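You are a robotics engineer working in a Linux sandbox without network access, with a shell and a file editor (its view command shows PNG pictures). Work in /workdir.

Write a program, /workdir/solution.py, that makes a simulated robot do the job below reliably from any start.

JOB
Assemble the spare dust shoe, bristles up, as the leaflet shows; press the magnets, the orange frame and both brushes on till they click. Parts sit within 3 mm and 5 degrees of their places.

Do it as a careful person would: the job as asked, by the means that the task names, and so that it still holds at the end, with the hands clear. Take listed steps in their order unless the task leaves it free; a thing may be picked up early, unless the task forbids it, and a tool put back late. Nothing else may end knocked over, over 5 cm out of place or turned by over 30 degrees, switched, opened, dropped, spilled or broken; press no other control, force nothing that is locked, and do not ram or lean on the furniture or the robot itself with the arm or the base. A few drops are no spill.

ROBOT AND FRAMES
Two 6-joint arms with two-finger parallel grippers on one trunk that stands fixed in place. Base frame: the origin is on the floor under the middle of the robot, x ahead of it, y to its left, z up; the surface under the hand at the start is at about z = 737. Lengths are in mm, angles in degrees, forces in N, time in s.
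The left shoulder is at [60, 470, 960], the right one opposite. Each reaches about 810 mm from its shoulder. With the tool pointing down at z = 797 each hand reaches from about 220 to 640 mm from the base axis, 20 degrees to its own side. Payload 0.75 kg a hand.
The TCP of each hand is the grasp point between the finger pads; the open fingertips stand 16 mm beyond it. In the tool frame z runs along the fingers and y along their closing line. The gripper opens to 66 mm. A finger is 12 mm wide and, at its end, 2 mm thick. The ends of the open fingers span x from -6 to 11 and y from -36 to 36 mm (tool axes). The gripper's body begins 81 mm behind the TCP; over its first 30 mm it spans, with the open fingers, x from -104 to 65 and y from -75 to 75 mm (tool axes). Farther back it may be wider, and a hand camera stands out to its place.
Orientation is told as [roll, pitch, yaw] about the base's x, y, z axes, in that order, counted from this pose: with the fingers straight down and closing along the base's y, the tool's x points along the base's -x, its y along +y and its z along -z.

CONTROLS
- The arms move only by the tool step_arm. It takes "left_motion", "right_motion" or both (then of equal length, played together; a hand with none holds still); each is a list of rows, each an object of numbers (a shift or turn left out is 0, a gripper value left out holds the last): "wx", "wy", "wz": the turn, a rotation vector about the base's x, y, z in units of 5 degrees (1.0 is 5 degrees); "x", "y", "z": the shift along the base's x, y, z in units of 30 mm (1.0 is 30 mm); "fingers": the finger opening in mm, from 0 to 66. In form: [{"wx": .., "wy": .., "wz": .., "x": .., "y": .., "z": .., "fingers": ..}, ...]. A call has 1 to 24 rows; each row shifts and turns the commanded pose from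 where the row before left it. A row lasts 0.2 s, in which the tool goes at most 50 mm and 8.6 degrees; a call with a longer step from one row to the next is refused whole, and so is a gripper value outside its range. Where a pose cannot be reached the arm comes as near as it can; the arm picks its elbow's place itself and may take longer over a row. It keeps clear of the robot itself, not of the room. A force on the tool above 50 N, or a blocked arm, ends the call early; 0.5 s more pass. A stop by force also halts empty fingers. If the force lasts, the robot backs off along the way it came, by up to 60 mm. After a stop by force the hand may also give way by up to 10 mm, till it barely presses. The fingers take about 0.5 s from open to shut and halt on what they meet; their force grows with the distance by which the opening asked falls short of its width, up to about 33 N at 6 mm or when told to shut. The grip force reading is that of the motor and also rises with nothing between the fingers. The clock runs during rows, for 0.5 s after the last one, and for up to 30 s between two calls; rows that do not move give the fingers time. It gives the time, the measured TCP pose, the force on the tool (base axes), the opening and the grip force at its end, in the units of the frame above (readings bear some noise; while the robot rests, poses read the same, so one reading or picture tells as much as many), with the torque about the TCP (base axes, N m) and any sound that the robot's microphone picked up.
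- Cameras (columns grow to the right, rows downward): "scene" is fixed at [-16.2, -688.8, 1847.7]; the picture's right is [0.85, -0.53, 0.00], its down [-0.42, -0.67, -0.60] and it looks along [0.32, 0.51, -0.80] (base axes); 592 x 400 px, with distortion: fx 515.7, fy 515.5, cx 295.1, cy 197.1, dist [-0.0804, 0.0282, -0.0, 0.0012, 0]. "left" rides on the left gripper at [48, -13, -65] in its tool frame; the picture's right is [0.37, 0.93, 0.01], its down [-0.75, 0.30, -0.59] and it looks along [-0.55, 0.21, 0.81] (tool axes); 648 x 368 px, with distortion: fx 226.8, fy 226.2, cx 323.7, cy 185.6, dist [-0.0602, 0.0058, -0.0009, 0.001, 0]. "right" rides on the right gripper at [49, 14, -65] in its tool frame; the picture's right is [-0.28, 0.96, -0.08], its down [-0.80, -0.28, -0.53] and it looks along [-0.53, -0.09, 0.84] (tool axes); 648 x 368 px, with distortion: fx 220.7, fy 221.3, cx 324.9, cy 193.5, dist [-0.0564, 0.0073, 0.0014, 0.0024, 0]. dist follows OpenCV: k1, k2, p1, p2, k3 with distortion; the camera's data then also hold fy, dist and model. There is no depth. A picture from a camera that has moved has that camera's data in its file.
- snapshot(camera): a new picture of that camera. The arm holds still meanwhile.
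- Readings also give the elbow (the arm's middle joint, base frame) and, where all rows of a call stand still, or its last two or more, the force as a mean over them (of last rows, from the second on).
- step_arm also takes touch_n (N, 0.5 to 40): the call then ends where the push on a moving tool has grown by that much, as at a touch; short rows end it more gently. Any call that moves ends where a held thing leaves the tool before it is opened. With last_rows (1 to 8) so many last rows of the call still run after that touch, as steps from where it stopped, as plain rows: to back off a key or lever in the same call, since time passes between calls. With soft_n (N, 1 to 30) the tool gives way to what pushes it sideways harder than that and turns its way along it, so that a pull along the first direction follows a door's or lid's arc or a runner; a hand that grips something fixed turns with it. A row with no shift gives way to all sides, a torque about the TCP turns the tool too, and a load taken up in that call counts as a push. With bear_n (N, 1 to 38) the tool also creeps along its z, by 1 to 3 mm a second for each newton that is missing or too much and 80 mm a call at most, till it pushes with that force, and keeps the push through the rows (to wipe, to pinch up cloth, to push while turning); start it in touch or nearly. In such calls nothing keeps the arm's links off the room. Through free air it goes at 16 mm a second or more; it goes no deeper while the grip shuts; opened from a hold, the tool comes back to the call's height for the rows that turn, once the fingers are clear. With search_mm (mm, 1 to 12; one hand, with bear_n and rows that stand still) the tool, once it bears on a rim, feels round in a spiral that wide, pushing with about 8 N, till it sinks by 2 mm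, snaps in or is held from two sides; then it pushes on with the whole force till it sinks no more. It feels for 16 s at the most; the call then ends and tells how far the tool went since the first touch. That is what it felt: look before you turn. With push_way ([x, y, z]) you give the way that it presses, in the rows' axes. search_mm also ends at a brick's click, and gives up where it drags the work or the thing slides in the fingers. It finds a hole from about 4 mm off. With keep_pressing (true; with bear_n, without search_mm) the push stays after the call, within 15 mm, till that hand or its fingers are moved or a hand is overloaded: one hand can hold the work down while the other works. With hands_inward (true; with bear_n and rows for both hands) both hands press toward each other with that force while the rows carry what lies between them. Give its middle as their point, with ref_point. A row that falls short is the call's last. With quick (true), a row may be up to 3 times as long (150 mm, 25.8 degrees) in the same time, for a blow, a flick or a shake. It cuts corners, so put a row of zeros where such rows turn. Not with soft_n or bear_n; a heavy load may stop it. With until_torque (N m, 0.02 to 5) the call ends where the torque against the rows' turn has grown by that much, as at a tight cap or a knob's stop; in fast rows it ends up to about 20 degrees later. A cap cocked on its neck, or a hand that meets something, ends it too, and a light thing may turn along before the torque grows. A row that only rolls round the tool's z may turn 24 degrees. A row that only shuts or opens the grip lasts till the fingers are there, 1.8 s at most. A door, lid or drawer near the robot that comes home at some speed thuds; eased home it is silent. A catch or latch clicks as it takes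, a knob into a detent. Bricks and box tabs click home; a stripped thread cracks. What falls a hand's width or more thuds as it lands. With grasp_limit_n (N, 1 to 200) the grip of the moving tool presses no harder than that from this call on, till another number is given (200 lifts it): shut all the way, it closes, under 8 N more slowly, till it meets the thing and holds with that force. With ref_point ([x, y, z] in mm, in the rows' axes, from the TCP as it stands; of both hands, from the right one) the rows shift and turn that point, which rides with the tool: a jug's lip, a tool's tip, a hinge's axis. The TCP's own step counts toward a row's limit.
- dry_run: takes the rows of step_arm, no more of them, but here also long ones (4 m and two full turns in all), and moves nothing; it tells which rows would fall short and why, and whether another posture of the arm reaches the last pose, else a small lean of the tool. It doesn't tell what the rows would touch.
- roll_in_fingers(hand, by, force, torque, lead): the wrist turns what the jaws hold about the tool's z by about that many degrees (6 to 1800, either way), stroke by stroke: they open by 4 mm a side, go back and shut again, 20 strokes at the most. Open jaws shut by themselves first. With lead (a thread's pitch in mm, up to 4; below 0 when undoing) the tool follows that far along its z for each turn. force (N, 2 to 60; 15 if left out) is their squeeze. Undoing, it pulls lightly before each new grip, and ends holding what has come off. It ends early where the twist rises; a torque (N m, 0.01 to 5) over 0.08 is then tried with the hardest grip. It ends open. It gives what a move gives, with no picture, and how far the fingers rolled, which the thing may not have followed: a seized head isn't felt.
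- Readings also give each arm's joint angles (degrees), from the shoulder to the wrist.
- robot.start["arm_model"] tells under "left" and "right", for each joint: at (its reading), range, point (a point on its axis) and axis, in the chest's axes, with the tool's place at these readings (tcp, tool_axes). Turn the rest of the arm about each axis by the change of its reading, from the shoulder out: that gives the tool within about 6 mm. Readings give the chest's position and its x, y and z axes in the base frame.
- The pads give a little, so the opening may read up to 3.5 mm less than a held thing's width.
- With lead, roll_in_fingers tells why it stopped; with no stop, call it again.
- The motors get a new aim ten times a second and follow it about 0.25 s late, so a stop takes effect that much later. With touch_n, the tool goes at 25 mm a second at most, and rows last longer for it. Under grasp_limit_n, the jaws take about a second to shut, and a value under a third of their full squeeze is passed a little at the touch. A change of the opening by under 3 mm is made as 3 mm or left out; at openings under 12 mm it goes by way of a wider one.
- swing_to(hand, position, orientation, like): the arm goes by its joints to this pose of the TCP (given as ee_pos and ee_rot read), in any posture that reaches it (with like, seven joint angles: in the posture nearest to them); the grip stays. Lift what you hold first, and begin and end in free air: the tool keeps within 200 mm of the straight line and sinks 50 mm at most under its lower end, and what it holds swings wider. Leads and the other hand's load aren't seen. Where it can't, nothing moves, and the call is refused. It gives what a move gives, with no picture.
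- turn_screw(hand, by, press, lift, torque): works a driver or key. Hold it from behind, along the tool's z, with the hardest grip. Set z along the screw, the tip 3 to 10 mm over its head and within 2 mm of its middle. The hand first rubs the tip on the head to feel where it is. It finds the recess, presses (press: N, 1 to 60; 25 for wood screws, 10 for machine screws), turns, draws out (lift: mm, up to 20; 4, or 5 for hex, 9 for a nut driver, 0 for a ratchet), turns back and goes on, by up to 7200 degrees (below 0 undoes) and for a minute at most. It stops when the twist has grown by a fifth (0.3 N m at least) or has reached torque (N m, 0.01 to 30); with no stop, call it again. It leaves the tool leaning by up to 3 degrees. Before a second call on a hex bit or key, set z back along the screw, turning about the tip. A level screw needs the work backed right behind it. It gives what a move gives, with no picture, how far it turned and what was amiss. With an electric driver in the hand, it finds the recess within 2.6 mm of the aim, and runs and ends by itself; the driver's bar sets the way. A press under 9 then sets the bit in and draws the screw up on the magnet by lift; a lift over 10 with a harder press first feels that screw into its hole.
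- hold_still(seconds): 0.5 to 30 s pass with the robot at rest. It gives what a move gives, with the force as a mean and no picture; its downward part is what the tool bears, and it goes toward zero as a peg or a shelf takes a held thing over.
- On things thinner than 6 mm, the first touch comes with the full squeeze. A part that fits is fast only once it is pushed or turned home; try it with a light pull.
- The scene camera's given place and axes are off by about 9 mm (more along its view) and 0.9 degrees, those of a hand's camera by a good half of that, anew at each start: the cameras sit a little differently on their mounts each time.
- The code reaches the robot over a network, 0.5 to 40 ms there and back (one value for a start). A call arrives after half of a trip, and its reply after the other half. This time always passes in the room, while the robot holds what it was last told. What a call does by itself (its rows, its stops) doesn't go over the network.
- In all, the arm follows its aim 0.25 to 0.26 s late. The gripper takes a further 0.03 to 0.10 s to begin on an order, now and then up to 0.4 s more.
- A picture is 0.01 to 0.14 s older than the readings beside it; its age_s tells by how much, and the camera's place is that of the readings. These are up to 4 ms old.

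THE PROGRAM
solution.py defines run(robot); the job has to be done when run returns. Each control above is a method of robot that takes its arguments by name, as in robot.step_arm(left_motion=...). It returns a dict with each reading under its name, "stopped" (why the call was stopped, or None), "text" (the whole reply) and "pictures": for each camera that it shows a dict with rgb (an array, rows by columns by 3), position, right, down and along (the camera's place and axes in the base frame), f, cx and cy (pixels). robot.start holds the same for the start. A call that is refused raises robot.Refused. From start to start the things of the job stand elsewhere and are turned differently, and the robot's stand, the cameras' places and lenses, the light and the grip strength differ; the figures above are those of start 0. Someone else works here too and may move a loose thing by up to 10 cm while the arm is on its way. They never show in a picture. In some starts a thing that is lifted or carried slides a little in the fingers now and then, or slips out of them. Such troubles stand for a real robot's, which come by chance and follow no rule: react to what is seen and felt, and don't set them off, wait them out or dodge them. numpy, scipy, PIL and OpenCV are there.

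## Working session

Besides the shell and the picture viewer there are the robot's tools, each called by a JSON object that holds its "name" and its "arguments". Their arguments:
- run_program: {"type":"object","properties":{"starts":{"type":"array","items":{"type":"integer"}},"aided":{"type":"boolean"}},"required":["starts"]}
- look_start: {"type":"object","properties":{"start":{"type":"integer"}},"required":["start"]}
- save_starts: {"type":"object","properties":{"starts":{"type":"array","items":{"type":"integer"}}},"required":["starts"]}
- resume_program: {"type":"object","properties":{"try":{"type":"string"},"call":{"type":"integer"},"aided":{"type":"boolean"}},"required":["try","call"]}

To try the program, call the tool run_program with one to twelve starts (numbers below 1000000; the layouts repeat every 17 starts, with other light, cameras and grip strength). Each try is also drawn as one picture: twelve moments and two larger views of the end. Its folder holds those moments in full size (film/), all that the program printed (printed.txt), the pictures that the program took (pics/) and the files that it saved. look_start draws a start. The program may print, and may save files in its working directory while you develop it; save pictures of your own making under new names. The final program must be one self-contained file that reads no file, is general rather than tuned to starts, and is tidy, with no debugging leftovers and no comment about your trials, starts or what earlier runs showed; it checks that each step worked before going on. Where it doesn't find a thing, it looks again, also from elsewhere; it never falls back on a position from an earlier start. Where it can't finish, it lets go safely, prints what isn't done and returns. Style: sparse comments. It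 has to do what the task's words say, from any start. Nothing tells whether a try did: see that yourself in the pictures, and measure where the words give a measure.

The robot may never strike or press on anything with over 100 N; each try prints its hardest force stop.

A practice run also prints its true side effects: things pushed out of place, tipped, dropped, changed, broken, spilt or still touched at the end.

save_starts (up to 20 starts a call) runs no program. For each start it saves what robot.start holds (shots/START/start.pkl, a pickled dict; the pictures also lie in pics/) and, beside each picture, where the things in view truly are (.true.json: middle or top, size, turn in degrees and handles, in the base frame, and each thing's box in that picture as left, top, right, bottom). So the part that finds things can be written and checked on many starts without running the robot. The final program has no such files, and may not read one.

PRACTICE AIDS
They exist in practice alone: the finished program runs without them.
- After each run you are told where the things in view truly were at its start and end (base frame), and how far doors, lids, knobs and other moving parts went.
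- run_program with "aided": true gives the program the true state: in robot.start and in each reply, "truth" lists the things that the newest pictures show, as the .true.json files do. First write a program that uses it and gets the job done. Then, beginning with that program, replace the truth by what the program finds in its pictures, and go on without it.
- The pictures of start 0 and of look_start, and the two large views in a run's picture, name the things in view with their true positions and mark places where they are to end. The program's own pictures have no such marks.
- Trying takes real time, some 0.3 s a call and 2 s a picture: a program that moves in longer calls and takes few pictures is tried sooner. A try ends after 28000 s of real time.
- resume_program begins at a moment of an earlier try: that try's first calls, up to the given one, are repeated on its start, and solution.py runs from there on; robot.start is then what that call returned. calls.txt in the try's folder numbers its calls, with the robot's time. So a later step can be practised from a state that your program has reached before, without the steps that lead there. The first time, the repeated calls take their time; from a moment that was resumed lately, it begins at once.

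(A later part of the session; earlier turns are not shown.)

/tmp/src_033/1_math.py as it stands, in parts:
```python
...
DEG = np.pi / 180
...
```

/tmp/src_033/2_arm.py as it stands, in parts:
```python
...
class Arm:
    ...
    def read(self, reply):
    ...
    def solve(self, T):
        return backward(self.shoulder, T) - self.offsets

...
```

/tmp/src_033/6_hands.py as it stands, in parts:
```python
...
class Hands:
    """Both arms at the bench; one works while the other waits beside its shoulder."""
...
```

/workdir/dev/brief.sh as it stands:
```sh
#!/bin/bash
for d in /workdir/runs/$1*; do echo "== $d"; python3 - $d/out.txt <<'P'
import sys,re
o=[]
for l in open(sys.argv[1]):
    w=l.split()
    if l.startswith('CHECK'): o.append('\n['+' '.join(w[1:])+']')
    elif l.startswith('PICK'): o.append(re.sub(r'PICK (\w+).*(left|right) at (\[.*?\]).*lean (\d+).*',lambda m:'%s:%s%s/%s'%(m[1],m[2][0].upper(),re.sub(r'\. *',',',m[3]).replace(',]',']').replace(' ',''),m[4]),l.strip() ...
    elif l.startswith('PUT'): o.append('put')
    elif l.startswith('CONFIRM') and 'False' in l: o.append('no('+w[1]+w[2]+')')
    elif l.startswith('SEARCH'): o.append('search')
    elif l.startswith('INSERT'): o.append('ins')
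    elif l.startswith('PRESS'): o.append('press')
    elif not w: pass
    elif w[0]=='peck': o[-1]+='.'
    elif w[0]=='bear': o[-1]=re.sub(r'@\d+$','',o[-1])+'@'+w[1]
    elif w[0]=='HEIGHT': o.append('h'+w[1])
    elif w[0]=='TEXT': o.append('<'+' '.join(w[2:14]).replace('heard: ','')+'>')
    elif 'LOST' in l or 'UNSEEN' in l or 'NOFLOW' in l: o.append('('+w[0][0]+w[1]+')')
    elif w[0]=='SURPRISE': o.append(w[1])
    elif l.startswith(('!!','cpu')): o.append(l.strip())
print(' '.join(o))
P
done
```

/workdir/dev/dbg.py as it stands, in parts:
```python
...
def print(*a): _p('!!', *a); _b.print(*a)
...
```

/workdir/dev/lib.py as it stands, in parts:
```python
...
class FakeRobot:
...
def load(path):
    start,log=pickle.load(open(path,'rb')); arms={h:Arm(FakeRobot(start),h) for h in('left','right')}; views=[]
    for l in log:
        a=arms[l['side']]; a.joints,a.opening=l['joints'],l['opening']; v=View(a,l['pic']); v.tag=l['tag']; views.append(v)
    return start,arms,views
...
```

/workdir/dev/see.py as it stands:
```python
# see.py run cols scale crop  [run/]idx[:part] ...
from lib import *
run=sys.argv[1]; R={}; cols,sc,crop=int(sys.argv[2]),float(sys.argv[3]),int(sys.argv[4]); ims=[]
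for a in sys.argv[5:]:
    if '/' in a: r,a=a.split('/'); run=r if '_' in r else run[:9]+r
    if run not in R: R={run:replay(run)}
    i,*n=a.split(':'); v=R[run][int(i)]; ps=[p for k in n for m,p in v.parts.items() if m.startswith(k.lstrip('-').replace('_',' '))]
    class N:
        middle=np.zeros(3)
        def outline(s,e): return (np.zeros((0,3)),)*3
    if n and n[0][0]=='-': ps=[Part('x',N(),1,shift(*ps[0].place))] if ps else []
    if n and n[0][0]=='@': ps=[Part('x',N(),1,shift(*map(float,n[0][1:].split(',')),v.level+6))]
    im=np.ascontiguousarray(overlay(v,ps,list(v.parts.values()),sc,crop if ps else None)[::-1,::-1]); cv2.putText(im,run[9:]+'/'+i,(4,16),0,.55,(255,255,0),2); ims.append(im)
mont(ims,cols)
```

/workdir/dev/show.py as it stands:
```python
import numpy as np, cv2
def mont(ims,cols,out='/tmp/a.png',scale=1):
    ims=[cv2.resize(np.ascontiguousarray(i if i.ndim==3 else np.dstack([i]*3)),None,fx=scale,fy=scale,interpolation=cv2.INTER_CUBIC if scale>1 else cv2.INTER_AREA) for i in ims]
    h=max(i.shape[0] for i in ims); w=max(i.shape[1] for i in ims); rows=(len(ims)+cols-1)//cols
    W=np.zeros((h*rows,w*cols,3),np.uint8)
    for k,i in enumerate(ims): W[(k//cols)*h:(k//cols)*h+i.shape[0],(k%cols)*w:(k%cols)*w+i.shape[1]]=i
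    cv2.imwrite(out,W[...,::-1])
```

{"name": "run_program", "arguments": {"starts": [16,51,52,53,54,55,56,57], "aided": true}}

```text
start 16: the program ran to its end; ended at 1087 s after 644 calls; force stops 0; side effects: none; picture: runs/033_start16/film.png
truly, at the start (base frame, mm): dust shoe body middle [513.0, 18.0, 744.0], turned -100.0 degrees; spindle collar middle [391.0, 303.0, 747.0], turned 5.0 degrees; hose grille middle [400.0, -208.0, 747.0], turned 116.0 degrees; magnet plug middle [460.0, -216.0, 742.0], turned 87.0 degrees; brush frame middle [364.0, -77.0, 745.0], turned -107.0 degrees; wide brush middle [498.0, -143.0, 758.0], turned -114.0 degrees; narrow brush middle [441.0, 180.0, 758.0], turned 57.0 degrees; leaflet middle [681.0, 99.0, 870.0], turned -88.0 degrees; jog wheel middle [333.0, 445.0, 747.0], turned -73.0 degrees
truly, at the end (base frame, mm): dust shoe body middle [389.0, 170.0, 744.0], turned 94.0 degrees; spindle collar middle [392.0, 133.0, 751.0], turned -36.0 degrees; hose grille middle [386.0, 215.0, 756.0], turned 142.0 degrees; magnet plug middle [415.0, 178.0, 753.0], turned 174.0 degrees; magnet plug middle [363.0, 174.0, 753.0], turned -72.0 degrees; brush frame middle [389.0, 170.0, 760.0], turned 94.0 degrees; wide brush middle [392.0, 130.0, 782.0], turned 95.0 degrees; narrow brush middle [386.0, 215.0, 782.0], turned 94.0 degrees; jog wheel middle [333.0, 445.0, 747.0], turned -73.0 degrees; crank handle middle [428.0, 478.0, 747.0], turned -108.0 degrees; front shell middle [429.0, 622.0, 743.0], turned -87.0 degrees; selector knob middle [503.0, 474.0, 748.0], turned -64.0 degrees; selector knob middle [576.0, 494.0, 748.0], turned -93.0 degrees
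Trying again: the grille is not where it was.
Trying again: the wide brush is not home.
The dust shoe is assembled.

start 51: the program ran to its end; ended at 1099 s after 615 calls; force stops 0; side effects: none; picture: runs/033_start51/film.png
truly, at the start (base frame, mm): dust shoe body middle [484.0, -35.0, 745.0], turned -109.0 degrees; spindle collar middle [277.0, 144.0, 748.0], turned 3.0 degrees; hose grille middle [321.0, -286.0, 747.0], turned 130.0 degrees; magnet plug middle [519.0, -182.0, 743.0], turned 109.0 degrees; magnet plug middle [684.0, -227.0, 743.0], turned 26.0 degrees; brush frame middle [360.0, -128.0, 745.0], turned -77.0 degrees; wide brush middle [369.0, 269.0, 759.0], turned -179.0 degrees; narrow brush middle [474.0, -237.0, 759.0], turned 93.0 degrees; leaflet middle [662.0, 60.0, 869.0], turned -88.0 degrees
truly, at the end (base frame, mm): dust shoe body middle [394.0, 114.0, 745.0], turned 45.0 degrees; spindle collar middle [367.0, 86.0, 752.0], turned -173.0 degrees; hose grille middle [428.0, 148.0, 757.0], turned -46.0 degrees; magnet plug middle [418.0, 99.0, 754.0], turned 104.0 degrees; magnet plug middle [379.0, 138.0, 754.0], turned 73.0 degrees; brush frame middle [394.0, 114.0, 761.0], turned 44.0 degrees; wide brush middle [364.0, 84.0, 785.0], turned 44.0 degrees; narrow brush middle [429.0, 148.0, 785.0], turned 44.0 degrees; crank handle middle [392.0, 455.0, 748.0], turned -85.0 degrees; jog wheel middle [367.0, 396.0, 748.0], turned -65.0 degrees; front shell middle [448.0, 523.0, 744.0], turned -94.0 degrees; selector knob middle [475.0, 444.0, 749.0], turned -114.0 degrees; selector knob middle [470.0, 380.0, 749.0], turned -90.0 degrees; controller case middle [437.0, 648.0, 747.0], turned -73.0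 degrees; circuit board middle [420.0, 726.0, 756.0], turned -88.0 degrees; leaflet middle [658.0, 635.0, 869.0], turned -88.0 degrees
Trying again: the fingers missed the second magnet.
The dust shoe is assembled.

start 52: the program ran to its end; ended at 1166 s after 673 calls; force stops 0; side effects: none; picture: runs/033_start52/film.png
truly, at the start (base frame, mm): dust shoe body middle [450.0, 79.0, 741.0], turned -91.0 degrees; spindle collar middle [362.0, 233.0, 744.0], turned -103.0 degrees; hose grille middle [422.0, -123.0, 744.0], turned 21.0 degrees; magnet plug middle [394.0, -57.0, 740.0], turned -61.0 degrees; magnet plug middle [442.0, -77.0, 740.0], turned 155.0 degrees; brush frame middle [324.0, 57.0, 742.0], turned -100.0 degrees; wide brush middle [328.0, -127.0, 756.0], turned -169.0 degrees; narrow brush middle [495.0, 342.0, 756.0], turned 9.0 degrees; leaflet middle [656.0, -1.0, 866.0], turned -101.0 degrees
truly, at the end (base frame, mm): dust shoe body middle [364.0, 376.0, 741.0], turned -69.0 degrees; spindle collar middle [350.0, 411.0, 748.0], turned -81.0 degrees; hose grille middle [380.0, 332.0, 754.0], turned -115.0 degrees; magnet plug middle [391.0, 380.0, 751.0], turned -156.0 degrees; magnet plug middle [340.0, 360.0, 751.0], turned 0.0 degrees; brush frame middle [364.0, 376.0, 758.0], turned -69.0 degrees; wide brush middle [349.0, 415.0, 781.0], turned -69.0 degrees; narrow brush middle [381.0, 331.0, 781.0], turned -69.0 degrees; jog wheel middle [392.0, 496.0, 746.0], turned -57.0 degrees; crank handle middle [456.0, 460.0, 745.0], turned -147.0 degrees; front shell middle [487.0, 587.0, 741.0], turned -107.0 degrees; selector knob middle [531.0, 486.0, 746.0], turned -79.0 degrees; selector knob middle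 [593.0, 415.0, 746.0], turned -56.0 degrees; controller case middle [487.0, 708.0, 744.0], turned -94.0 degrees
Trying again: something stands on the free table.
Trying again: the grille is not where it was.
Trying again: the narrow brush is not home.
The dust shoe is assembled.

start 53: the program ran to its end; ended at 903 s after 525 calls; force stops 0; side effects: none; picture: runs/033_start53/film.png
truly, at the start (base frame, mm): dust shoe body middle [573.0, -4.0, 744.0], turned -82.0 degrees; spindle collar middle [469.0, 125.0, 747.0], turned -27.0 degrees; hose grille middle [399.0, -274.0, 746.0], turned 1.0 degrees; magnet plug middle [346.0, 15.0, 742.0], turned -31.0 degrees; magnet plug middle [424.0, -208.0, 742.0], turned -49.0 degrees; brush frame middle [424.0, -8.0, 744.0], turned -103.0 degrees; wide brush middle [595.0, 208.0, 758.0], turned 98.0 degrees; narrow brush middle [551.0, -201.0, 758.0], turned 20.0 degrees; jog wheel middle [397.0, 467.0, 747.0], turned -45.0 degrees
truly, at the end (base frame, mm): dust shoe body middle [429.0, 289.0, 744.0], turned 81.0 degrees; spindle collar middle [423.0, 250.0, 751.0], turned 10.0 degrees; hose grille middle [437.0, 336.0, 756.0], turned 80.0 degrees; magnet plug middle [458.0, 291.0, 753.0], turned 113.0 degrees; magnet plug middle [403.0, 300.0, 753.0], turned 170.0 degrees; brush frame middle [429.0, 289.0, 760.0], turned 80.0 degrees; wide brush middle [422.0, 247.0, 784.0], turned 81.0 degrees; narrow brush middle [438.0, 337.0, 784.0], turned 80.0 degrees; jog wheel middle [397.0, 467.0, 747.0], turned -45.0 degrees; controller case middle [481.0, 616.0, 746.0], turned -80.0 degrees; crank handle middle [527.0, 378.0, 747.0], turned -113.0 degrees; front shell middle [549.0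, 522.0, 743.0], turned -83.0 degrees; selector knob middle [561.0, 455.0, 748.0], turned -106.0 degrees
Trying again: the left hand lost its hold.
The dust shoe is assembled.

start 54: the program ran to its end; ended at 1196 s after 697 calls; force stops 0; side effects: none; picture: runs/033_start54/film.png
truly, at the start (base frame, mm): dust shoe body middle [556.0, 84.0, 748.0], turned -80.0 degrees; spindle collar middle [479.0, 392.0, 751.0], turned 176.0 degrees; hose grille middle [446.0, -109.0, 751.0], turned -82.0 degrees; magnet plug middle [622.0, -97.0, 746.0], turned -36.0 degrees; magnet plug middle [352.0, -5.0, 746.0], turned -103.0 degrees; brush frame middle [405.0, 101.0, 749.0], turned -86.0 degrees; wide brush middle [540.0, 260.0, 762.0], turned -110.0 degrees; narrow brush middle [537.0, -84.0, 762.0], turned -84.0 degrees
truly, at the end (base frame, mm): dust shoe body middle [434.0, 354.0, 748.0], turned 90.0 degrees; hose grille middle [435.0, 401.0, 760.0], turned 138.0 degrees; magnet plug middle [462.0, 360.0, 757.0], turned 94.0 degrees; magnet plug middle [407.0, 360.0, 757.0], turned -116.0 degrees; brush frame middle [434.0, 354.0, 764.0], turned 90.0 degrees; wide brush middle [435.0, 312.0, 788.0], turned 90.0 degrees; narrow brush middle [434.0, 402.0, 788.0], turned 91.0 degrees; jog wheel middle [494.0, 547.0, 751.0], turned -81.0 degrees; selector knob middle [579.0, 507.0, 751.0], turned -71.0 degrees; front shell middle [528.0, 641.0, 747.0], turned -96.0 degrees; crank handle middle [577.0, 571.0, 751.0], turned -143.0 degrees; controller case middle [483.0, 757.0, 750.0], turned -83.0 degrees
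Trying again: the wide brush is not home.
Trying again: the narrow brush is not home.
The dust shoe is assembled.

start 55: the program ran to its end; ended at 800 s after 475 calls; force stops 0; side effects: none; picture: runs/033_start55/film.png
truly, at the start (base frame, mm): dust shoe body middle [461.0, 158.0, 747.0], turned -78.0 degrees; spindle collar middle [274.0, 334.0, 750.0], turned 48.0 degrees; hose grille middle [321.0, -35.0, 749.0], turned -176.0 degrees; magnet plug middle [377.0, -17.0, 745.0], turned -13.0 degrees; magnet plug middle [377.0, -80.0, 745.0], turned 122.0 degrees; brush frame middle [317.0, 127.0, 747.0], turned -94.0 degrees; wide brush middle [421.0, 383.0, 761.0], turned 88.0 degrees; narrow brush middle [458.0, -68.0, 761.0], turned 162.0 degrees; leaflet middle [658.0, 130.0, 872.0], turned -83.0 degrees; selector knob middle [438.0, 523.0, 751.0], turned -105.0 degrees; selector knob middle [500.0, 500.0, 751.0], turned -46.0 degrees; crank handle middle [418.0, 573.0, 750.0], turned -124.0 degrees; jog wheel middle [271.0, 561.0, 751.0], turned -102.0 degrees
truly, at the end (base frame, mm): dust shoe body middle [401.0, 266.0, 747.0], turned -53.0 degrees; spindle collar middle [378.0, 297.0, 754.0], turned 122.0 degrees; hose grille middle [430.0, 227.0, 759.0], turned -53.0 degrees; magnet plug middle [383.0, 244.0, 756.0], turned -142.0 degrees; magnet plug middle [427.0, 277.0, 756.0], turned 111.0 degrees; brush frame middle [401.0, 266.0, 763.0], turned -53.0 degrees; wide brush middle [376.0, 300.0, 787.0], turned -53.0 degrees; narrow brush middle [430.0, 226.0, 787.0], turned -53.0 degrees; jog wheel middle [271.0, 561.0, 751.0], turned -102.0 degrees; selector knob middle [438.0, 523.0, 751.0], turned -105.0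 degrees; front shell middle [337.0, 650.0, 746.0], turned -89.0 degrees; selector knob middle [500.0, 500.0, 751.0], turned -46.0 degrees
The dust shoe is assembled.

start 56: the program ran to its end; ended at 942 s after 555 calls; force stops 0; side effects: none; picture: runs/033_start56/film.png
truly, at the start (base frame, mm): dust shoe body middle [576.0, 57.0, 746.0], turned -88.0 degrees; spindle collar middle [570.0, 340.0, 749.0], turned -16.0 degrees; hose grille middle [434.0, -20.0, 748.0], turned 64.0 degrees; magnet plug middle [354.0, -135.0, 744.0], turned 19.0 degrees; magnet plug middle [491.0, -193.0, 744.0], turned 160.0 degrees; brush frame middle [426.0, 120.0, 747.0], turned 100.0 degrees; wide brush middle [541.0, -93.0, 760.0], turned 135.0 degrees; narrow brush middle [416.0, 319.0, 760.0], turned 113.0 degrees
truly, at the end (base frame, mm): dust shoe body middle [495.0, 419.0, 746.0], turned 153.0 degrees; spindle collar middle [528.0, 403.0, 753.0], turned 91.0 degrees; hose grille middle [455.0, 439.0, 758.0], turned -162.0 degrees; magnet plug middle [502.0, 445.0, 755.0], turned -36.0 degrees; brush frame middle [495.0, 419.0, 762.0], turned 153.0 degrees; wide brush middle [531.0, 401.0, 784.0], turned 153.0 degrees; narrow brush middle [454.0, 439.0, 784.0], turned 153.0 degrees; jog wheel middle [432.0, 556.0, 750.0], turned -147.0 degrees; front shell middle [551.0, 625.0, 746.0], turned -93.0 degrees; selector knob middle [598.0, 490.0, 751.0], turned -137.0 degrees; selector knob middle [655.0, 438.0, 751.0], turned -107.0 degrees
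Trying again: the second magnet does not go in.
The dust shoe is assembled.

start 57: the program ran to its end; ended at 6 s after 4 calls; force stops 0; side effects: none; picture: runs/033_start57/film.png
truly, at the start (base frame, mm): dust shoe body middle [545.0, 104.0, 750.0], turned -92.0 degrees; spindle collar middle [573.0, -66.0, 752.0], turned -9.0 degrees; hose grille middle [484.0, 333.0, 752.0], turned -2.0 degrees; magnet plug middle [467.0, -34.0, 748.0], turned -167.0 degrees; magnet plug middle [350.0, -36.0, 748.0], turned 116.0 degrees; brush frame middle [423.0, 138.0, 750.0], turned -89.0 degrees; wide brush middle [589.0, 299.0, 763.0], turned -82.0 degrees; narrow brush middle [449.0, -115.0, 763.0], turned 157.0 degrees; jog wheel middle [521.0, 511.0, 754.0], turned -43.0 degrees; crank handle middle [608.0, 506.0, 753.0], turned -59.0 degrees; selector knob middle [658.0, 436.0, 754.0], turned -147.0 degrees; leaflet middle [773.0, 47.0, 875.0], turned -97.0 degrees
truly, at the end (base frame, mm): dust shoe body middle [545.0, 104.0, 750.0], turned -92.0 degrees; spindle collar middle [573.0, -66.0, 752.0], turned -9.0 degrees; hose grille middle [484.0, 333.0, 752.0], turned -2.0 degrees; magnet plug middle [467.0, -34.0, 748.0], turned -167.0 degrees; magnet plug middle [350.0, -36.0, 748.0], turned 116.0 degrees; brush frame middle [423.0, 138.0, 750.0], turned -89.0 degrees; wide brush middle [589.0, 299.0, 763.0], turned -82.0 degrees; narrow brush middle [449.0, -115.0, 763.0], turned 157.0 degrees; jog wheel middle [521.0, 511.0, 754.0], turned -43.0 degrees; crank handle middle [608.0, 506.0, 753.0], turned -59.0 degrees; front shell middle [594.0, 625.0, 749.0], turned -96.0 degrees; leaflet middle [773.0, 47.0, 875.0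], turned -97.0 degrees; selector knob middle [658.0, 436.0, 754.0], turned -147.0 degrees
Stopped: no free way for the right hand. Not fitted: frame, wide brush, narrow brush, collar, grille, first magnet, second magnet.
The right hand is not clear: no free way for the right hand.
```

```bash
cd /workdir && dev/brief.sh 033 2>&1 | cut -c1-420 | grep  "==\|!!\|recover\|\.\.\."; cut -c1-200 runs/033_start57/calls.txt; cd dev; python3 - <<'P'
from lib import *
start,log=pickle.load(open('/workdir/runs/033_start57/log.pkl','rb'))
for s in ('left','right'): print(start[s+'_ee_pos'],start[s+'_ee_rot'],start[s+'_joint angles'])
print(start['arm_model']['right']['range'])
H=Hands(FakeRobot(start)); a=H.arms[1]; print(a.joints/DEG, a.solve(a.pose)/DEG)
for f in sorted(glob.glob('/workdir/runs/0[23]*/log.pkl'))[-50:]:
    st=pickle.load(open(f,'rb'))[0]
    if st['time']==0: print(f[14:26],*[np.round(st[s+'_joint angles'])[[0,1,3,5]] for s in ('left','right')])
P
```

```text
== /workdir/runs/033_start16
[first magnet 79 level 736.2 scale 0.924] narrow:L[447,183]/0 put body:L[518,18]/36 put wide:R[502,-146]/0 put first:R[603,-150]/27 put first:R[429,-117]/44 put first:L[423,30]/0 ins.... <snap>@8 
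[second magnet 214] second:R[465,-217]/39 put second:L[384,45]/0 ins..... <snap>@8 
[grille 314] grille:R[405,-208]/12 (t#59) !! Trying again: the grille is not where it was. 
[recover 320] no(#66grille) grille:R[469,-162]/12 put grille:L[387,42]/0 ins.@8 press@8 h0.9 
[wide brush 449] wide:R[489,-36]/0 put wide:L[411,9]/0 ins.@8 press h-inf !! Trying again: the wide brush is not home. 
[recover 506] wide:L[400,136]/0 (t#102) put wide:L[375,309]/0 ins.@8 press@17 <snap>@24 h-12.0 
[narrow brush 594] narrow:L[480,336]/0 ins.@8 press@17 <snap>@24 h-16.1 !! The dust shoe is assembled. cpu 84 MB 511
== /workdir/runs/033_start51
[first magnet 82 level 734.9 scale 0.985] body:L[483,-39]/24 put first:R[680,-234]/27 put first:R[447,0]/34 put first:L[462,72]/0 ins... <snap>@8 
[second magnet 177] second:R[515,-187]/9 !! Trying again: the fingers missed the second magnet. 
[recover 191] narrow:R[471,-238]/0 put second:R[518,-190]/0 put second:R[450,-84]/39 put second:L[360,-3]/0 ins.... <snap>@8 
[narrow brush 531] narrow:R[423,-9]/0 put narrow:L[399,-24]/0 ins..@8 press@17 <snap>@24 h-18.3 !! The dust shoe is assembled. cpu 77 MB 511
== /workdir/runs/033_start52
[first magnet 83 level 731.4 scale 0.971] body:L[449,79]/0 put first:R[393,-57]/34 put first:L[453,72]/0 ins.... <snap>@8 
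[collar 238] collar:L[360,233]/0 #45 !! Trying again: something stands on the free table. 
[recover 243] collar:L[361,233]/0 ins.@8 press@8 h2.0 
[grille 306] grille:R[420,-124]/36 (t#60) !! Trying again: the grille is not where it was. 
[recover 312] grille:R[421,-123]/12 put grille:L[453,-9]/12 put grille:L[423,204]/0 ins..@8 press (t#79)@8 h2.0 
[narrow brush 533] narrow:L[497,342]/0 ins.@8 press h-inf !! Trying again: the narrow brush is not home. 
[recover 568] narrow:L[385,322]/12 (h#114) put narrow:L[390,234]/0 ins.@8 press (t#122)@17 <snap>@24 h-12.6 !! The dust shoe is assembled. cpu 85 MB 529
== /workdir/runs/033_start53
[frame 317] frame:L[424,-9]/12 <stopped in row 4 (left hand): the held thing left the tool;> !! Trying again: the left hand lost its hold. 
[recover 335] frame:L[420,-10]/12 ins.@8 press@24 <snap>@30 h2.0 
[narrow brush 453] narrow:R[554,-201]/0 put narrow:L[414,6]/0 ins.@8 press@17 <snap>@24 h-13.0 !! The dust shoe is assembled. cpu 66 MB 416
== /workdir/runs/033_start54
[first magnet 78 level 739.9 scale 0.973] collar:L[483,390]/0 put body:L[558,82]/12 put first:L[352,-5]/0 put first:L[426,570]/44 put first:L[420,480]/0 ins..... <snap>@8 
[wide brush 441] wide:L[541,255]/0 ins.@8 press h-inf !! Trying again: the wide brush is not home. 
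[recover 474] wide:L[435,319]/0 (h#94) put wide:L[534,390]/0 ins.@8 press <snap> h-14.2 
[narrow brush 564] narrow:R[453,-27]/0 put narrow:L[408,-6]/0 ins.@8 press h-inf !! Trying again: the narrow brush is not home. 
[recover 622] narrow:L[435,405]/0 (t#121) (t#122) put narrow:L[438,180]/0 ins. <snap>@8 !! The dust shoe is assembled. cpu 91 MB 536
== /workdir/runs/033_start55
[narrow brush 402] narrow:R[448,-67]/0 put narrow:L[396,3]/0 ins.@8 press <snap>@8 h-14.1 !! The dust shoe is assembled. cpu 70 MB 512
== /workdir/runs/033_start56
[second magnet 150] second:R[489,-189]/44 put second:L[393,21]/0 ins.................... !! Trying again: the second magnet does not go in. put 
[recover 250] second:L[593,413]/0 ins <snap>.@8 
[frame 404] frame:L[421,124]/0 ins.....@8 press (t#81)@17 <snap>@24 h0.6 
[narrow brush 525] narrow:L[408,326]/0 ins. <snap>@8 !! The dust shoe is assembled. cpu 73 MB 416
== /workdir/runs/033_start57
!! Stopped: no free way for the right hand. Not fitted: frame, wide brush, narrow brush, collar, grille, first magnet, second magnet. !! The right hand is not clear: no free way for the right hand. cpu 0 MB 107
1 0.8 s swing_to
2 3.5 s step_arm
3 4.2 s swing_to
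4 5.6 s step_arm
[329.6, 324.4, 984.1] [0.5, 1.0, 0.0] [28.4, -7.2, 0.0, 112.9, 0.0, 75.5, 28.3]
[351.0, 2.5, 976.7] [-1.1, 0.7, 0.5] [58.4, 49.8, 0.0, 27.1, 0.0, 104.5, 57.8]
[[-175.0, 175.0], [-104.0, 70.0], [0.0, 0.0], [2.0, 178.0], [-175.0, 175.0], [-105.0, 126.0], [-175.0, 175.0]]
[ 58.38  49.78  27.09  -0.   104.49  57.81] [ 58.38  49.78  27.09  -0.   104.49  57.81]
025_start14/ [38. -2. 89. 94.] [ 55.  32.  48. 100.]
025_start15/ [50.  7. 78. 96.] [61. 21. 63. 98.]
025_start16/ [55. 32. 61. 89.] [40.  4. 90. 87.]
025_start7/l [40.  6. 86. 89.] [54. 28. 58. 95.]
025_start8/l [43. 16. 84. 82.] [41.  9. 89. 84.]
025_start9/l [43. 18. 81. 83.] [52. 19. 68. 95.]
026_start0/l [54. 28. 60. 94.] [51. 11. 79. 92.]
026_start1/l [61. 21. 63. 98.] [51. 12. 75. 94.]
026_start10/ [55. 32. 59. 90.] [26.  4. 96. 81.]
026_start11/ [34. 16. 87. 79.] [51. 10. 78. 94.]
026_start16/ [55. 32. 61. 89.] [40.  4. 90. 87.]
026_start2/l [61. 19. 64. 98.] [60.  9. 76. 96.]
026_start3/l [42. 14. 86. 81.] [52. 17. 81. 83.]
026_start5/l [54. 25. 65. 92.] [43. 18. 80. 84.]
027_start12/ [ 17.   2. 103.  76.] [56. 35. 59. 88.]
027_start16/ [55. 32. 61. 89.] [40.  4. 90. 87.]
027_start19/ [44. 21. 78. 83.] [50.  8. 79. 95.]
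027_start2/l [61. 19. 64. 98.] [60.  9. 76. 96.]
027_start23/ [20.  3. 84. 94.] [ 63.  35.  40. 107.]
027_start29/ [22. 14. 84. 84.] [56. 37. 56. 89.]
027_start32/ [40.  6. 92. 83.] [56. 34. 49. 98.]
027_start33/ [54. 27. 63. 91.] [18. 14. 90. 78.]
027_start4/l [12.  5. 94. 83.] [ 62.  31.  43. 108.]
027_start6/l [ 16.  -4. 100.  85.] [58. 45. 42. 95.]
028_start34/ [52. 16. 79. 86.] [40.  4. 90. 88.]
028_start35/ [53. 22. 66. 93.] [42. 11. 80. 90.]
028_start37/ [41.  9. 90. 82.] [61. 19. 66. 96.]
028_start39/ [60. 17. 70. 95.] [42. 14. 83. 84.]
028_start41/ [51. 10. 77. 94.] [54. 26. 61. 94.]
028_start42/ [52. 19. 79. 83.] [42. 14. 86. 82.]
028_start43/ [51. 12. 80. 89.] [52. 19. 76. 87.]
028_start45/ [35. 11. 90. 80.] [60. 11. 75. 96.]
028_start47/ [53. 21. 65. 95.] [52. 14. 83. 84.]
032_start16/ [55. 32. 61. 89.] [40.  4. 90. 87.]
032_start39/ [60. 17. 70. 95.] [42. 14. 83. 84.]
032_start4/l [12.  5. 94. 83.] [ 62.  31.  43. 108.]
032_start44/ [54. 28. 63. 90.] [50.  7. 81. 92.]
032_start47/ [53. 21. 65. 95.] [52. 14. 83. 84.]
032_start48/ [39.  3. 96. 82.] [55. 30. 61. 90.]
032_start49/ [50.  6. 83. 93.] [56. 32. 58. 91.]
032_start50/ [53. 24. 66. 92.] [29.  4. 92. 85.]
033_start16/ [55. 32. 61. 89.] [40.  4. 90. 87.]
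033_start51/ [ 62.  26.  54. 102.] [40.  7. 98. 76.]
033_start52/ [53. 22. 70. 89.] [29. 10. 86. 85.]
033_start53/ [52. 18. 75. 89.] [42. 13. 89. 79.]
033_start54/ [39.  3. 84. 95.] [54. 24. 66. 91.]
033_start55/ [33.  1. 89. 91.] [ 57.  42.  38. 102.]
033_start56/ [60. 11. 73. 97.] [51. 11. 79. 91.]
033_start57/ [ 28.  -7. 113.  76.] [ 58.  50.  27. 104.]
```

```bash
cd /workdir && python3 - <<'P'
import re
for s in (16,52,54):
    out=open(f'runs/033_start{s}/out.txt').read()
    for m in re.finditer(r'PICK (wide|narrow).*\n(?:   .*\n)*INSERT.*\n(?:   .*\n)*PRESS.*\n(?:   .*\n)*!! Tr.*\n.*\n(CONFIRM.*\n)*',out): print(s,m[0])
P
```

```text
16 PICK wide brush left at [411.   9.] grip [-42.  11.   1.] lean 0 call 469
   track #88 wide brush  [0.84 2.71 0.44] share 0.61 n 62 
   track #89 wide brush  [ 0.18 -0.29  0.01] share 0.82 n 75 
   settle x3 [-0.12  0.39 -0.91  0.24  0.13 -0.07]
   held #90 [ 0.2  -0.08  0.13  0.22 -0.59  0.52]
   width 9.2 closed 8.6 lifted 8.6
INSERT wide brush call 484
   held #91 [ 1.7  -0.01  0.08  0.25  0.39  3.02] flow
   track #91 frame  [-0.74  2.05  0.46] share 0.70 n 96 
   held #92 [ 0.02 -0.04 -0.02  0.06  0.01  0.03] flow
   track #92 frame  [0.41 0.18 1.02] share 0.74 n 71 
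   settle x3 [-0.39  0.52 -0.15 -0.12  0.01 -0.28]
   peck [ 0.66  0.68 -3.52  0.15 -0.04  0.06] F 6
   bear 8 [-0.61  1.91 -8.96  0.68  0.28 -0.09] F 10 open 8.6
PRESS wide brush -7 call 501
   track #93 frame  [-0.81 -0.87 -1.07] share 0.75 n 24 
   HEIGHT -inf
!! Trying again: the wide brush is not home.
CHECKPOINT recover 506 
CONFIRM #100 wide brush [398. 132.] True Brush [400.  135.8 764.9] dz 25.0 tilt 3.8

52 PICK narrow brush left at [497. 342.] grip [122.   0.   1.] lean 0 call 533
   track #98 narrow brush  [ 0.21 -0.21 -0.39] share 1.00 n 94 
   track #99 narrow brush  [-0.02  0.07  0.24] share 0.94 n 83 
   settle x2 [-0.19  0.8   0.55 -0.05 -0.02  0.25]
   held #100 [-0.23 -0.15  0.07 -0.07 -0.26 -1.1 ]
   width 9.7 closed 9.2 lifted 9.2
INSERT narrow brush call 546
   held #101 [-0.04 -0.08  0.06  0.03  0.08  0.05] flow
   track #101 frame  [-0.31  1.89 -0.45] share 0.67 n 69 
   held #102 [ 0.02  0.04 -0.03 -0.04  0.   -0.03] flow
   track #102 frame  [-0.64  0.49 -0.35] share 0.66 n 68 
   settle x4 [ 0.28  0.43  0.27  0.02 -0.01  0.22]
   peck [ 0.44 -0.44 -3.89  0.11  0.03  0.19] F 9
   bear 8 [  0.65  -0.53 -10.35   0.09  -0.02   0.19] F 13 open 9.6
PRESS narrow brush 82 call 563
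   track #103 frame  [-0.78  0.55 -0.35] share 0.76 n 13 
   HEIGHT -inf
!! Trying again: the narrow brush is not home.
CHECKPOINT recover 568 
CONFIRM #110 frame [362. 374.] True Frame [363.1 374.2 750.9] dz 15.5 tilt 0.0
CONFIRM #111 narrow brush [381. 326.] True Brush [384.8 321.9 762.9] dz 39.4 tilt 7.7

54 PICK wide brush left at [541. 255.] grip [-40. -23.   1.] lean 0 call 441
   track #79 wide brush  [0.47 0.28 0.09] share 0.94 n 98 
   track #80 wide brush  [-0.25 -0.1  -0.21] share 0.97 n 84 
   settle x2 [ 0.2   1.26 -1.04 -0.16  0.08 -0.31]
   held #81 [-0.87  0.34 -0.07 -0.09  0.78 -1.  ]
   width 9.7 closed 8.3 lifted 8.3
INSERT wide brush call 454
   held #82 [ 1.52  0.16  4.9  -0.69  3.   -1.57] flow
   track #82 frame  [ 0.15 -0.3   0.46] share 0.73 n 78 
   held #83 [ 0.02  0.01 -0.02 -0.01  0.03 -0.  ] flow
   track #83 frame  [ 0.45 -0.25  0.04] share 0.76 n 74 
   settle x1 [-0.53 -0.1  -0.43 -0.27 -0.49  0.15]
   peck [ 1.39  0.93 -3.89  0.18  0.13  0.06] F 6
   bear 8 [ 1.87  0.43 -9.86 -0.46 -0.77 -0.14] F 15 open 8.3
PRESS wide brush -7 call 469
   track #84 frame  [-0.77 -0.04 -0.17] share 0.83 n 25 
   HEIGHT -inf
!! Trying again: the wide brush is not home.
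CHECKPOINT recover 474 
CONFIRM #91 wide brush [433. 317.] True Brush [434.6 319.1 775.6] dz 31.8 tilt 6.6

54 PICK narrow brush left at [408.  -6.] grip [104.  32.   1.] lean 0 call 587
   track #107 narrow brush  [ 1.65 -2.57 -0.19] share 0.91 n 91 
   track #108 narrow brush  [-0.17 -0.1  -0.09] share 0.97 n 89 
   settle x2 [-0.06 -1.29  0.85 -0.09 -0.02 -0.29]
   held #109 [ 0.46  0.03  0.17 -0.41  0.69 -1.07]
   width 9.7 closed 9.0 lifted 9.0
INSERT narrow brush call 602
   held #110 [-0.68 -0.07 -0.08  0.58 -0.29  1.11] flow
   track #110 frame  [ 0.04 -1.7   0.15] share 0.81 n 92 
   held #111 [-0.04  0.04 -0.05 -0.09 -0.02 -0.01] flow
   track #111 frame  [-0.17 -0.15  0.55] share 0.64 n 64 
   settle x2 [-0.19  0.12  0.73 -0.21 -0.21 -0.01]
   peck [-0.35  0.45 -4.84  0.07  0.05  0.06] F 9
   bear 8 [ 1.28 -0.08 -9.7   0.01 -0.37  0.08] F 13 open 9.0
PRESS narrow brush 82 call 617
   track #112 frame  [ 3.41 -0.46 -0.66] share 0.93 n 14 
   HEIGHT -inf
!! Trying again: the narrow brush is not home.
CHECKPOINT recover 622 
CONFIRM #119 frame [437. 354.] True Frame [436.6 353.6 759.4] dz 15.6 tilt 0.0
CONFIRM #120 narrow brush [438. 405.] True Brush [434.6 405.4 778.9] dz 43.5 tilt 5.8
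```

```bash
cd /workdir/dev; rm /tmp/a.png; python3 see.py 033_start16 2 1 0 90:wide 91:wide 92:frame 93:wide; cp /tmp/a.png /tmp/b.png; python3 see.py 033_start54 2 1 0 81:wide 82:wide 83:wide 84:wide 109:narrow 110:narrow 111:narrow 112:narrow; python3 -c "
import cv2,numpy as np
cv2.imwrite('/tmp/a.png',np.vstack([cv2.imread('/tmp/b.png'),cv2.imread('/tmp/a.png')]))"
```

```text
(no output)
```

View /tmp/a.png

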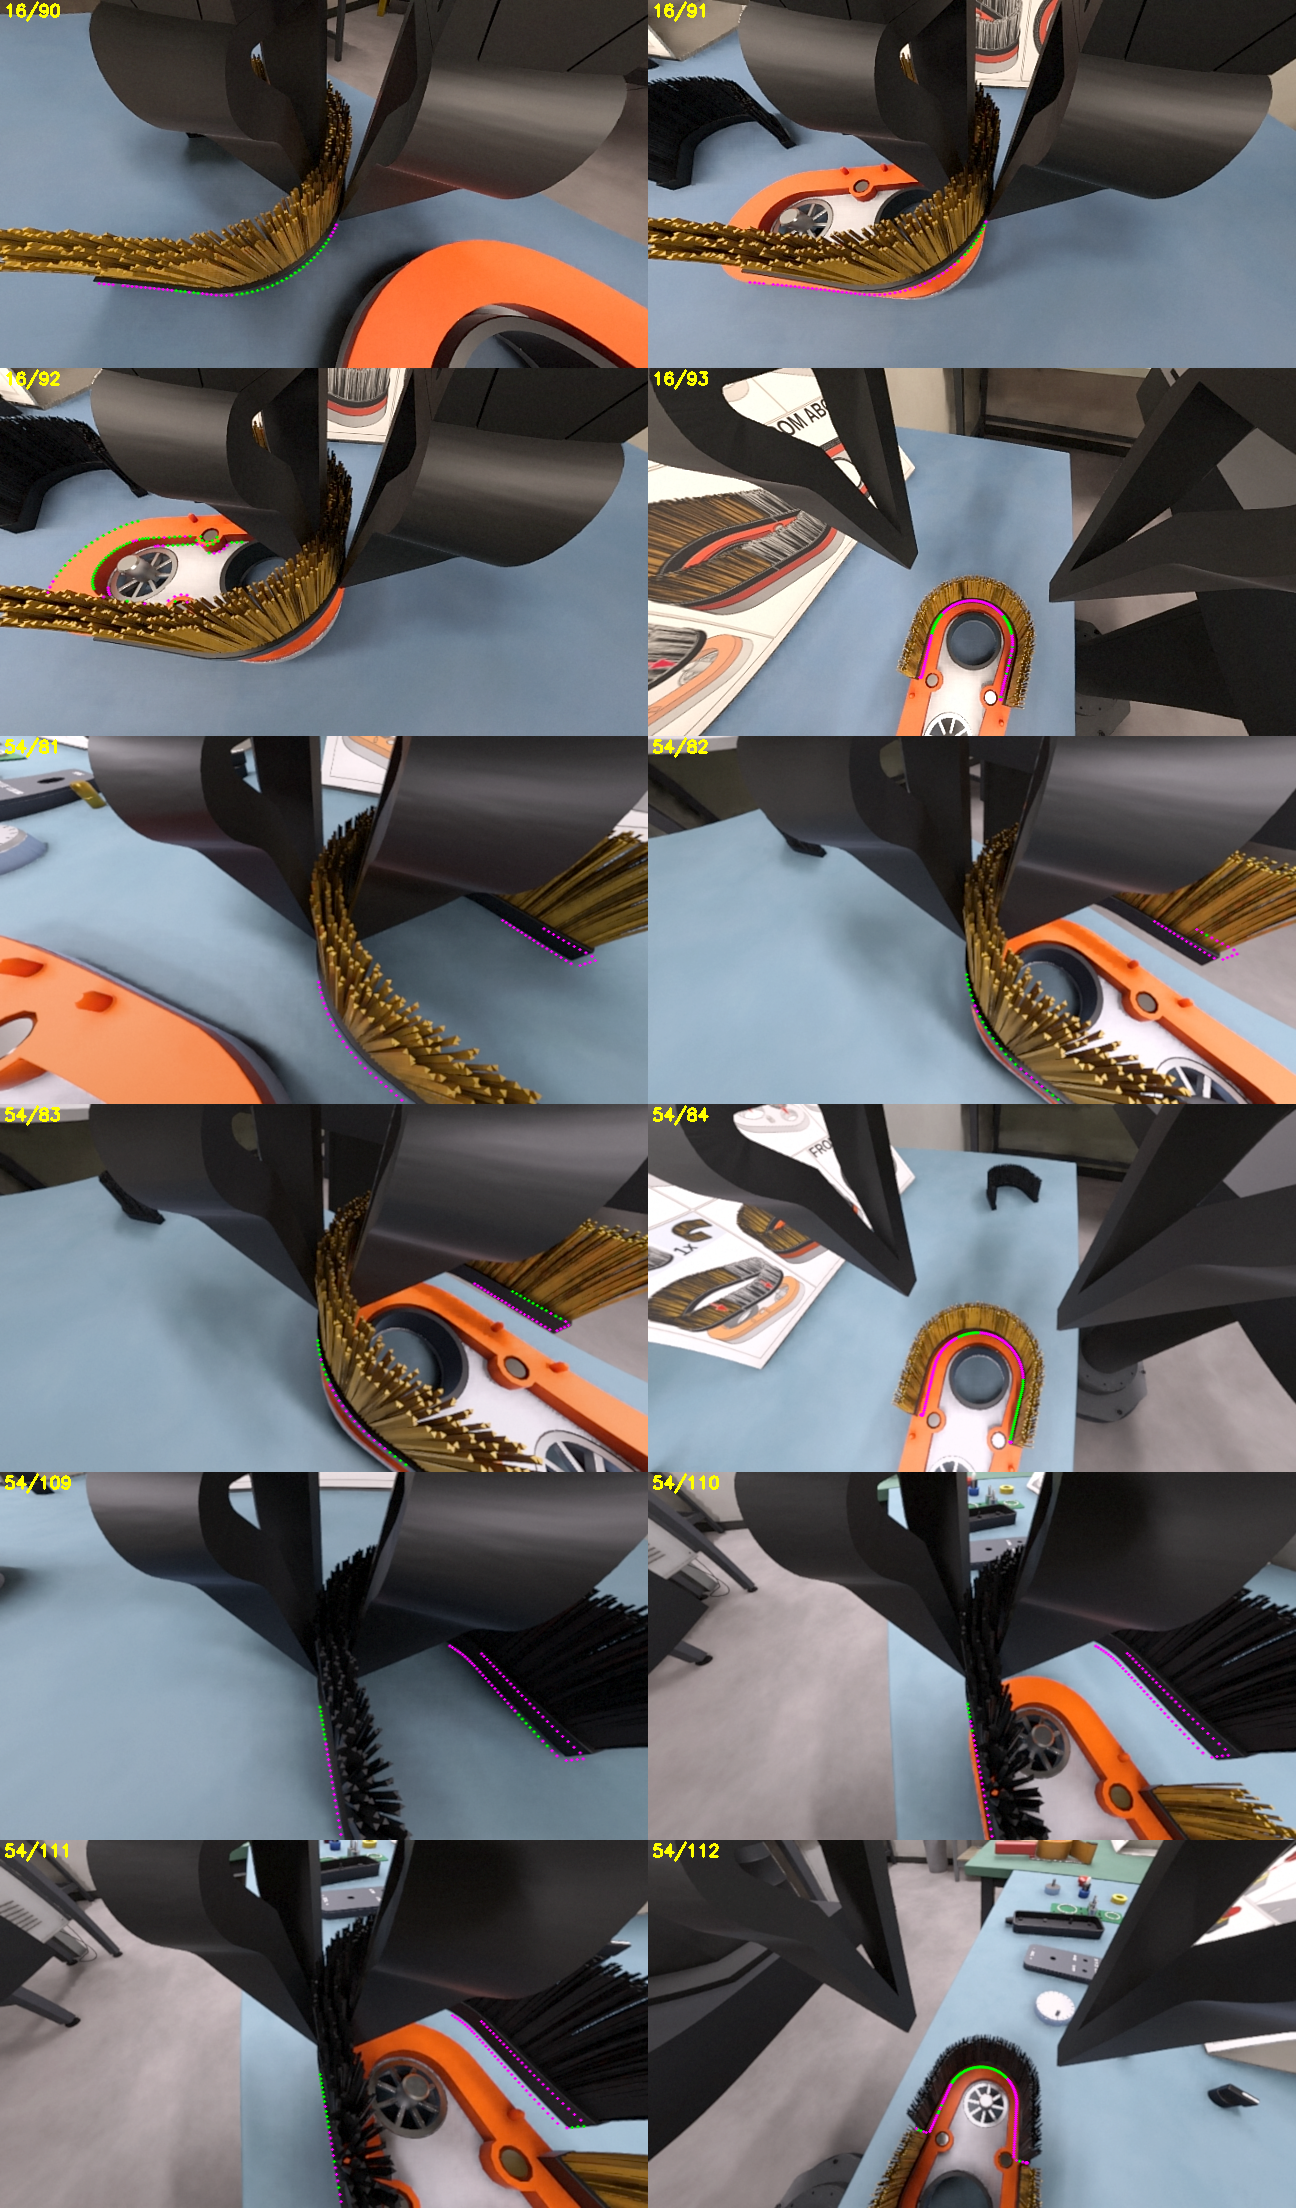

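```bash
cd /workdir/dev; cat yawerr.py; cat held.py | head -40; python3 - <<'P'
import pickle
l=pickle.load(open('/workdir/runs/033_start16/log.pkl','rb'))[1]
for t in l[92]['truth']: print(t)
P
```

```text
import sys,re; from lib import *
from multiprocessing import Pool
def one(run):
    out=[]; vs=replay(run); L=open(f'/workdir/runs/{run}/out.txt').read().split('\n'); log=pickle.load(open(f'/workdir/runs/{run}/log.pkl','rb'))[1]
    def tr(i,n): return next((x for x in log[i]['truth'] if x['name']==n),dict(yaw=np.nan,tilt=np.nan))
    for i,l in enumerate(L):
        m=re.match(r'INSERT (\w+ brush)',l)
        if not m: continue
        name=m[1]; pick=[x for x in L[:i] if x.startswith('PICK')][-1]; j=i+1
        while j<len(L) and L[j].startswith('  '): j+=1
        n=sum('peck' in x for x in L[i:j])
        if not n: continue
        k=int(re.search(r'#(\d+)',L[i+1])[1]); v=vs[k+1]; b=bench_of(run,v); b.track(v,b.frame,3)
        held=v.load[0]; e=v.edges_of(held); far=(np.abs(e[0][:,0]-46*b.scale)<30).sum()
        axes=np.kron(np.eye(2),v.tool[:3,:3]); D=axes@np.diag(np.square([1,.5,1,1*DEG,4*DEG,3*DEG]))@axes.T
        J=Match.linearised(held.pose,apply(inv(v.arm.load.pose),TIP),v,e[0],*v.across(held.pose,e))[0][:,:6]; C=inv(inv(D)+J.T@J/8)
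        out.append('%s %-14s %-5s %s n%-2d closing true %+.0f mine %+.1f | rel yaw true %+.0f mine %+.1f  tilt true %.0f mine %.1f | edge %d far %d sd %s'%(name[0],re.sub(r'[ .]+',' ',re.search(r'grip (.*) call',pick)[1]).replace('lean',''),run[1:].replace('start',''),v.arm.side[0],n,
          tr(k-1,name)['yaw']-tr(k-2,name)['yaw'],wrap(yaw_of(vs[k-1].tool@vs[k].arm.load.pose)-yaw_of(vs[k-1].load[0].pose))/DEG,
          (tr(k+1,name)['yaw']-tr(k+1,'brush frame')['yaw']+180)%360-180,wrap(yaw_of(held.pose)-yaw_of(b.frame.pose))/DEG,tr(k+1,name)['tilt'],tilt_of(held.pose)/DEG,len(e[0]),far,(np.sqrt(C.diagonal())[3:]/DEG).round(1)))
    return out
runs=[r.split('/')[-1] for a in sys.argv[1:] for r in sorted(glob.glob(f'/workdir/runs/{a}*'))]
with Pool(2) as p: print('\n'.join(sorted(sum(p.map(one,runs),[]))))
# replays the load measurement of each brush insertion with the present code
import sys,re; from lib import *
from multiprocessing import Pool
def one(run):
    out=[]; vs=replay(run); L=open(f'/workdir/runs/{run}/out.txt').read().split('\n'); log=pickle.load(open(f'/workdir/runs/{run}/log.pkl','rb'))[1]
    def tr(i,n): return next((x for x in log[i]['truth'] if x['name']==n),dict(yaw=np.nan,tilt=np.nan))
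    class H:
        def feel_load(s,a): pass
    for i,l in enumerate(L):
        m=re.match(r'(INSERT|PUT) (\w+ brush)',l)
        if not m or '#' not in L[i+1]: continue
        name=m[2]; k=int(re.search(r'#(\d+)',L[i+1])[1]); 
        if vs[k-2].load or not vs[k-1].load: continue
        P=vs[k-1].arm.load.pose; lv=None; s='%s %s %s #%d:'%(run[1:].replace('start',''),m[1][:3],name[0],k)
        for v in vs[k-1:k+3]:
            if not v.load: break
            v.arm.load.pose=P; v.arm.load_view=lv; v.load=[v.arm.load.at(v.tool@P)]
            fl=lv is not None and drift(lv,v,v.arm.load) is not None
            Handling.measure_load(H(),v,v.index==k-1); un=P is v.arm.load.pose; P,lv=v.arm.load.pose,v.arm.load_view
            s+=' | %s %.1f/%.0f'%('f' if fl else 'U' if un else 'e',tilt_of(v.tool@P)/DEG,tr(v.index,name)['tilt'])
            if v.index==k-1: s+=' d%.0f'%(norm(v.eye-v.load[0].place)/v.scale)
            if v.index>k and m[1]=='INSERT': s+=' y%+.1f'%(wrap(yaw_of(v.tool@P)-yaw_of(vs[min(len(vs)-1,v.index+1)].parts['frame'].pose)-(tr(v.index,name)['yaw']-tr(v.index,'brush frame')['yaw'])*DEG)/DEG)
        out.append(s)
    return out
runs=[r.split('/')[-1] for a in sys.argv[1:] for r in sorted(glob.glob(f'/workdir/runs/{a}*'))]
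with Pool(2) as p: print('\n'.join(sum(p.map(one,runs),[])))
{'name': 'dust shoe body', 'centre': [391.0, 168.0, 744.0], 'size': [170.0, 96.0, 15.0], 'yaw': 94.0, 'tilt': 0, 'foot_top_z': [737.0, 752.0]}
{'name': 'spindle collar', 'centre': [393.0, 132.0, 751.0], 'size': [53.0, 53.0, 20.0], 'yaw': -36.0, 'tilt': 0, 'foot_top_z': [741.0, 761.0]}
{'name': 'hose grille', 'centre': [387.0, 213.0, 756.0], 'size': [40.0, 40.0, 19.0], 'yaw': 139.0, 'tilt': 0, 'foot_top_z': [746.0, 766.0]}
{'name': 'magnet plug', 'centre': [416.0, 176.0, 753.0], 'size': [11.0, 11.0, 14.0], 'yaw': 174.0, 'tilt': 180, 'foot_top_z': [746.0, 760.0]}
{'name': 'magnet plug', 'centre': [365.0, 172.0, 753.0], 'size': [11.0, 11.0, 14.0], 'yaw': -72.0, 'tilt': 0, 'foot_top_z': [746.0, 760.0]}
{'name': 'brush frame', 'centre': [391.0, 168.0, 760.0], 'size': [170.0, 96.0, 16.0], 'yaw': 94.0, 'tilt': 0, 'foot_top_z': [752.0, 768.0]}
{'name': 'wide brush', 'centre': [392.0, 131.0, 803.0], 'size': [90.0, 96.0, 42.0], 'yaw': 94.0, 'tilt': 1, 'foot_top_z': [780.0, 825.0]}
{'name': 'narrow brush', 'centre': [472.0, 334.0, 758.0], 'size': [78.0, 88.0, 42.0], 'yaw': 41.0, 'tilt': 0, 'foot_top_z': [737.0, 779.0]}
{'name': 'leaflet', 'centre': [681.0, 99.0, 870.0], 'size': [420.0, 193.0, 265.0], 'yaw': -88.0, 'tilt': 0, 'foot_top_z': [737.0, 1002.0]}
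{'name': 'jog wheel', 'centre': [333.0, 445.0, 747.0], 'size': [50.0, 50.0, 21.0], 'yaw': -73.0, 'tilt': 0, 'foot_top_z': [737.0, 758.0]}
{'name': 'crank handle', 'centre': [428.0, 478.0, 747.0], 'size': [12.0, 12.0, 20.0], 'yaw': -108.0, 'tilt': 0, 'foot_top_z': [737.0, 757.0]}
{'name': 'selector knob', 'centre': [503.0, 474.0, 748.0], 'size': [19.0, 21.0, 22.0], 'yaw': -64.0, 'tilt': 0, 'foot_top_z': [737.0, 759.0]}
{'name': 'selector knob', 'centre': [576.0, 494.0, 748.0], 'size': [19.0, 21.0, 22.0], 'yaw': -93.0, 'tilt': 0, 'foot_top_z': [737.0, 759.0]}
```

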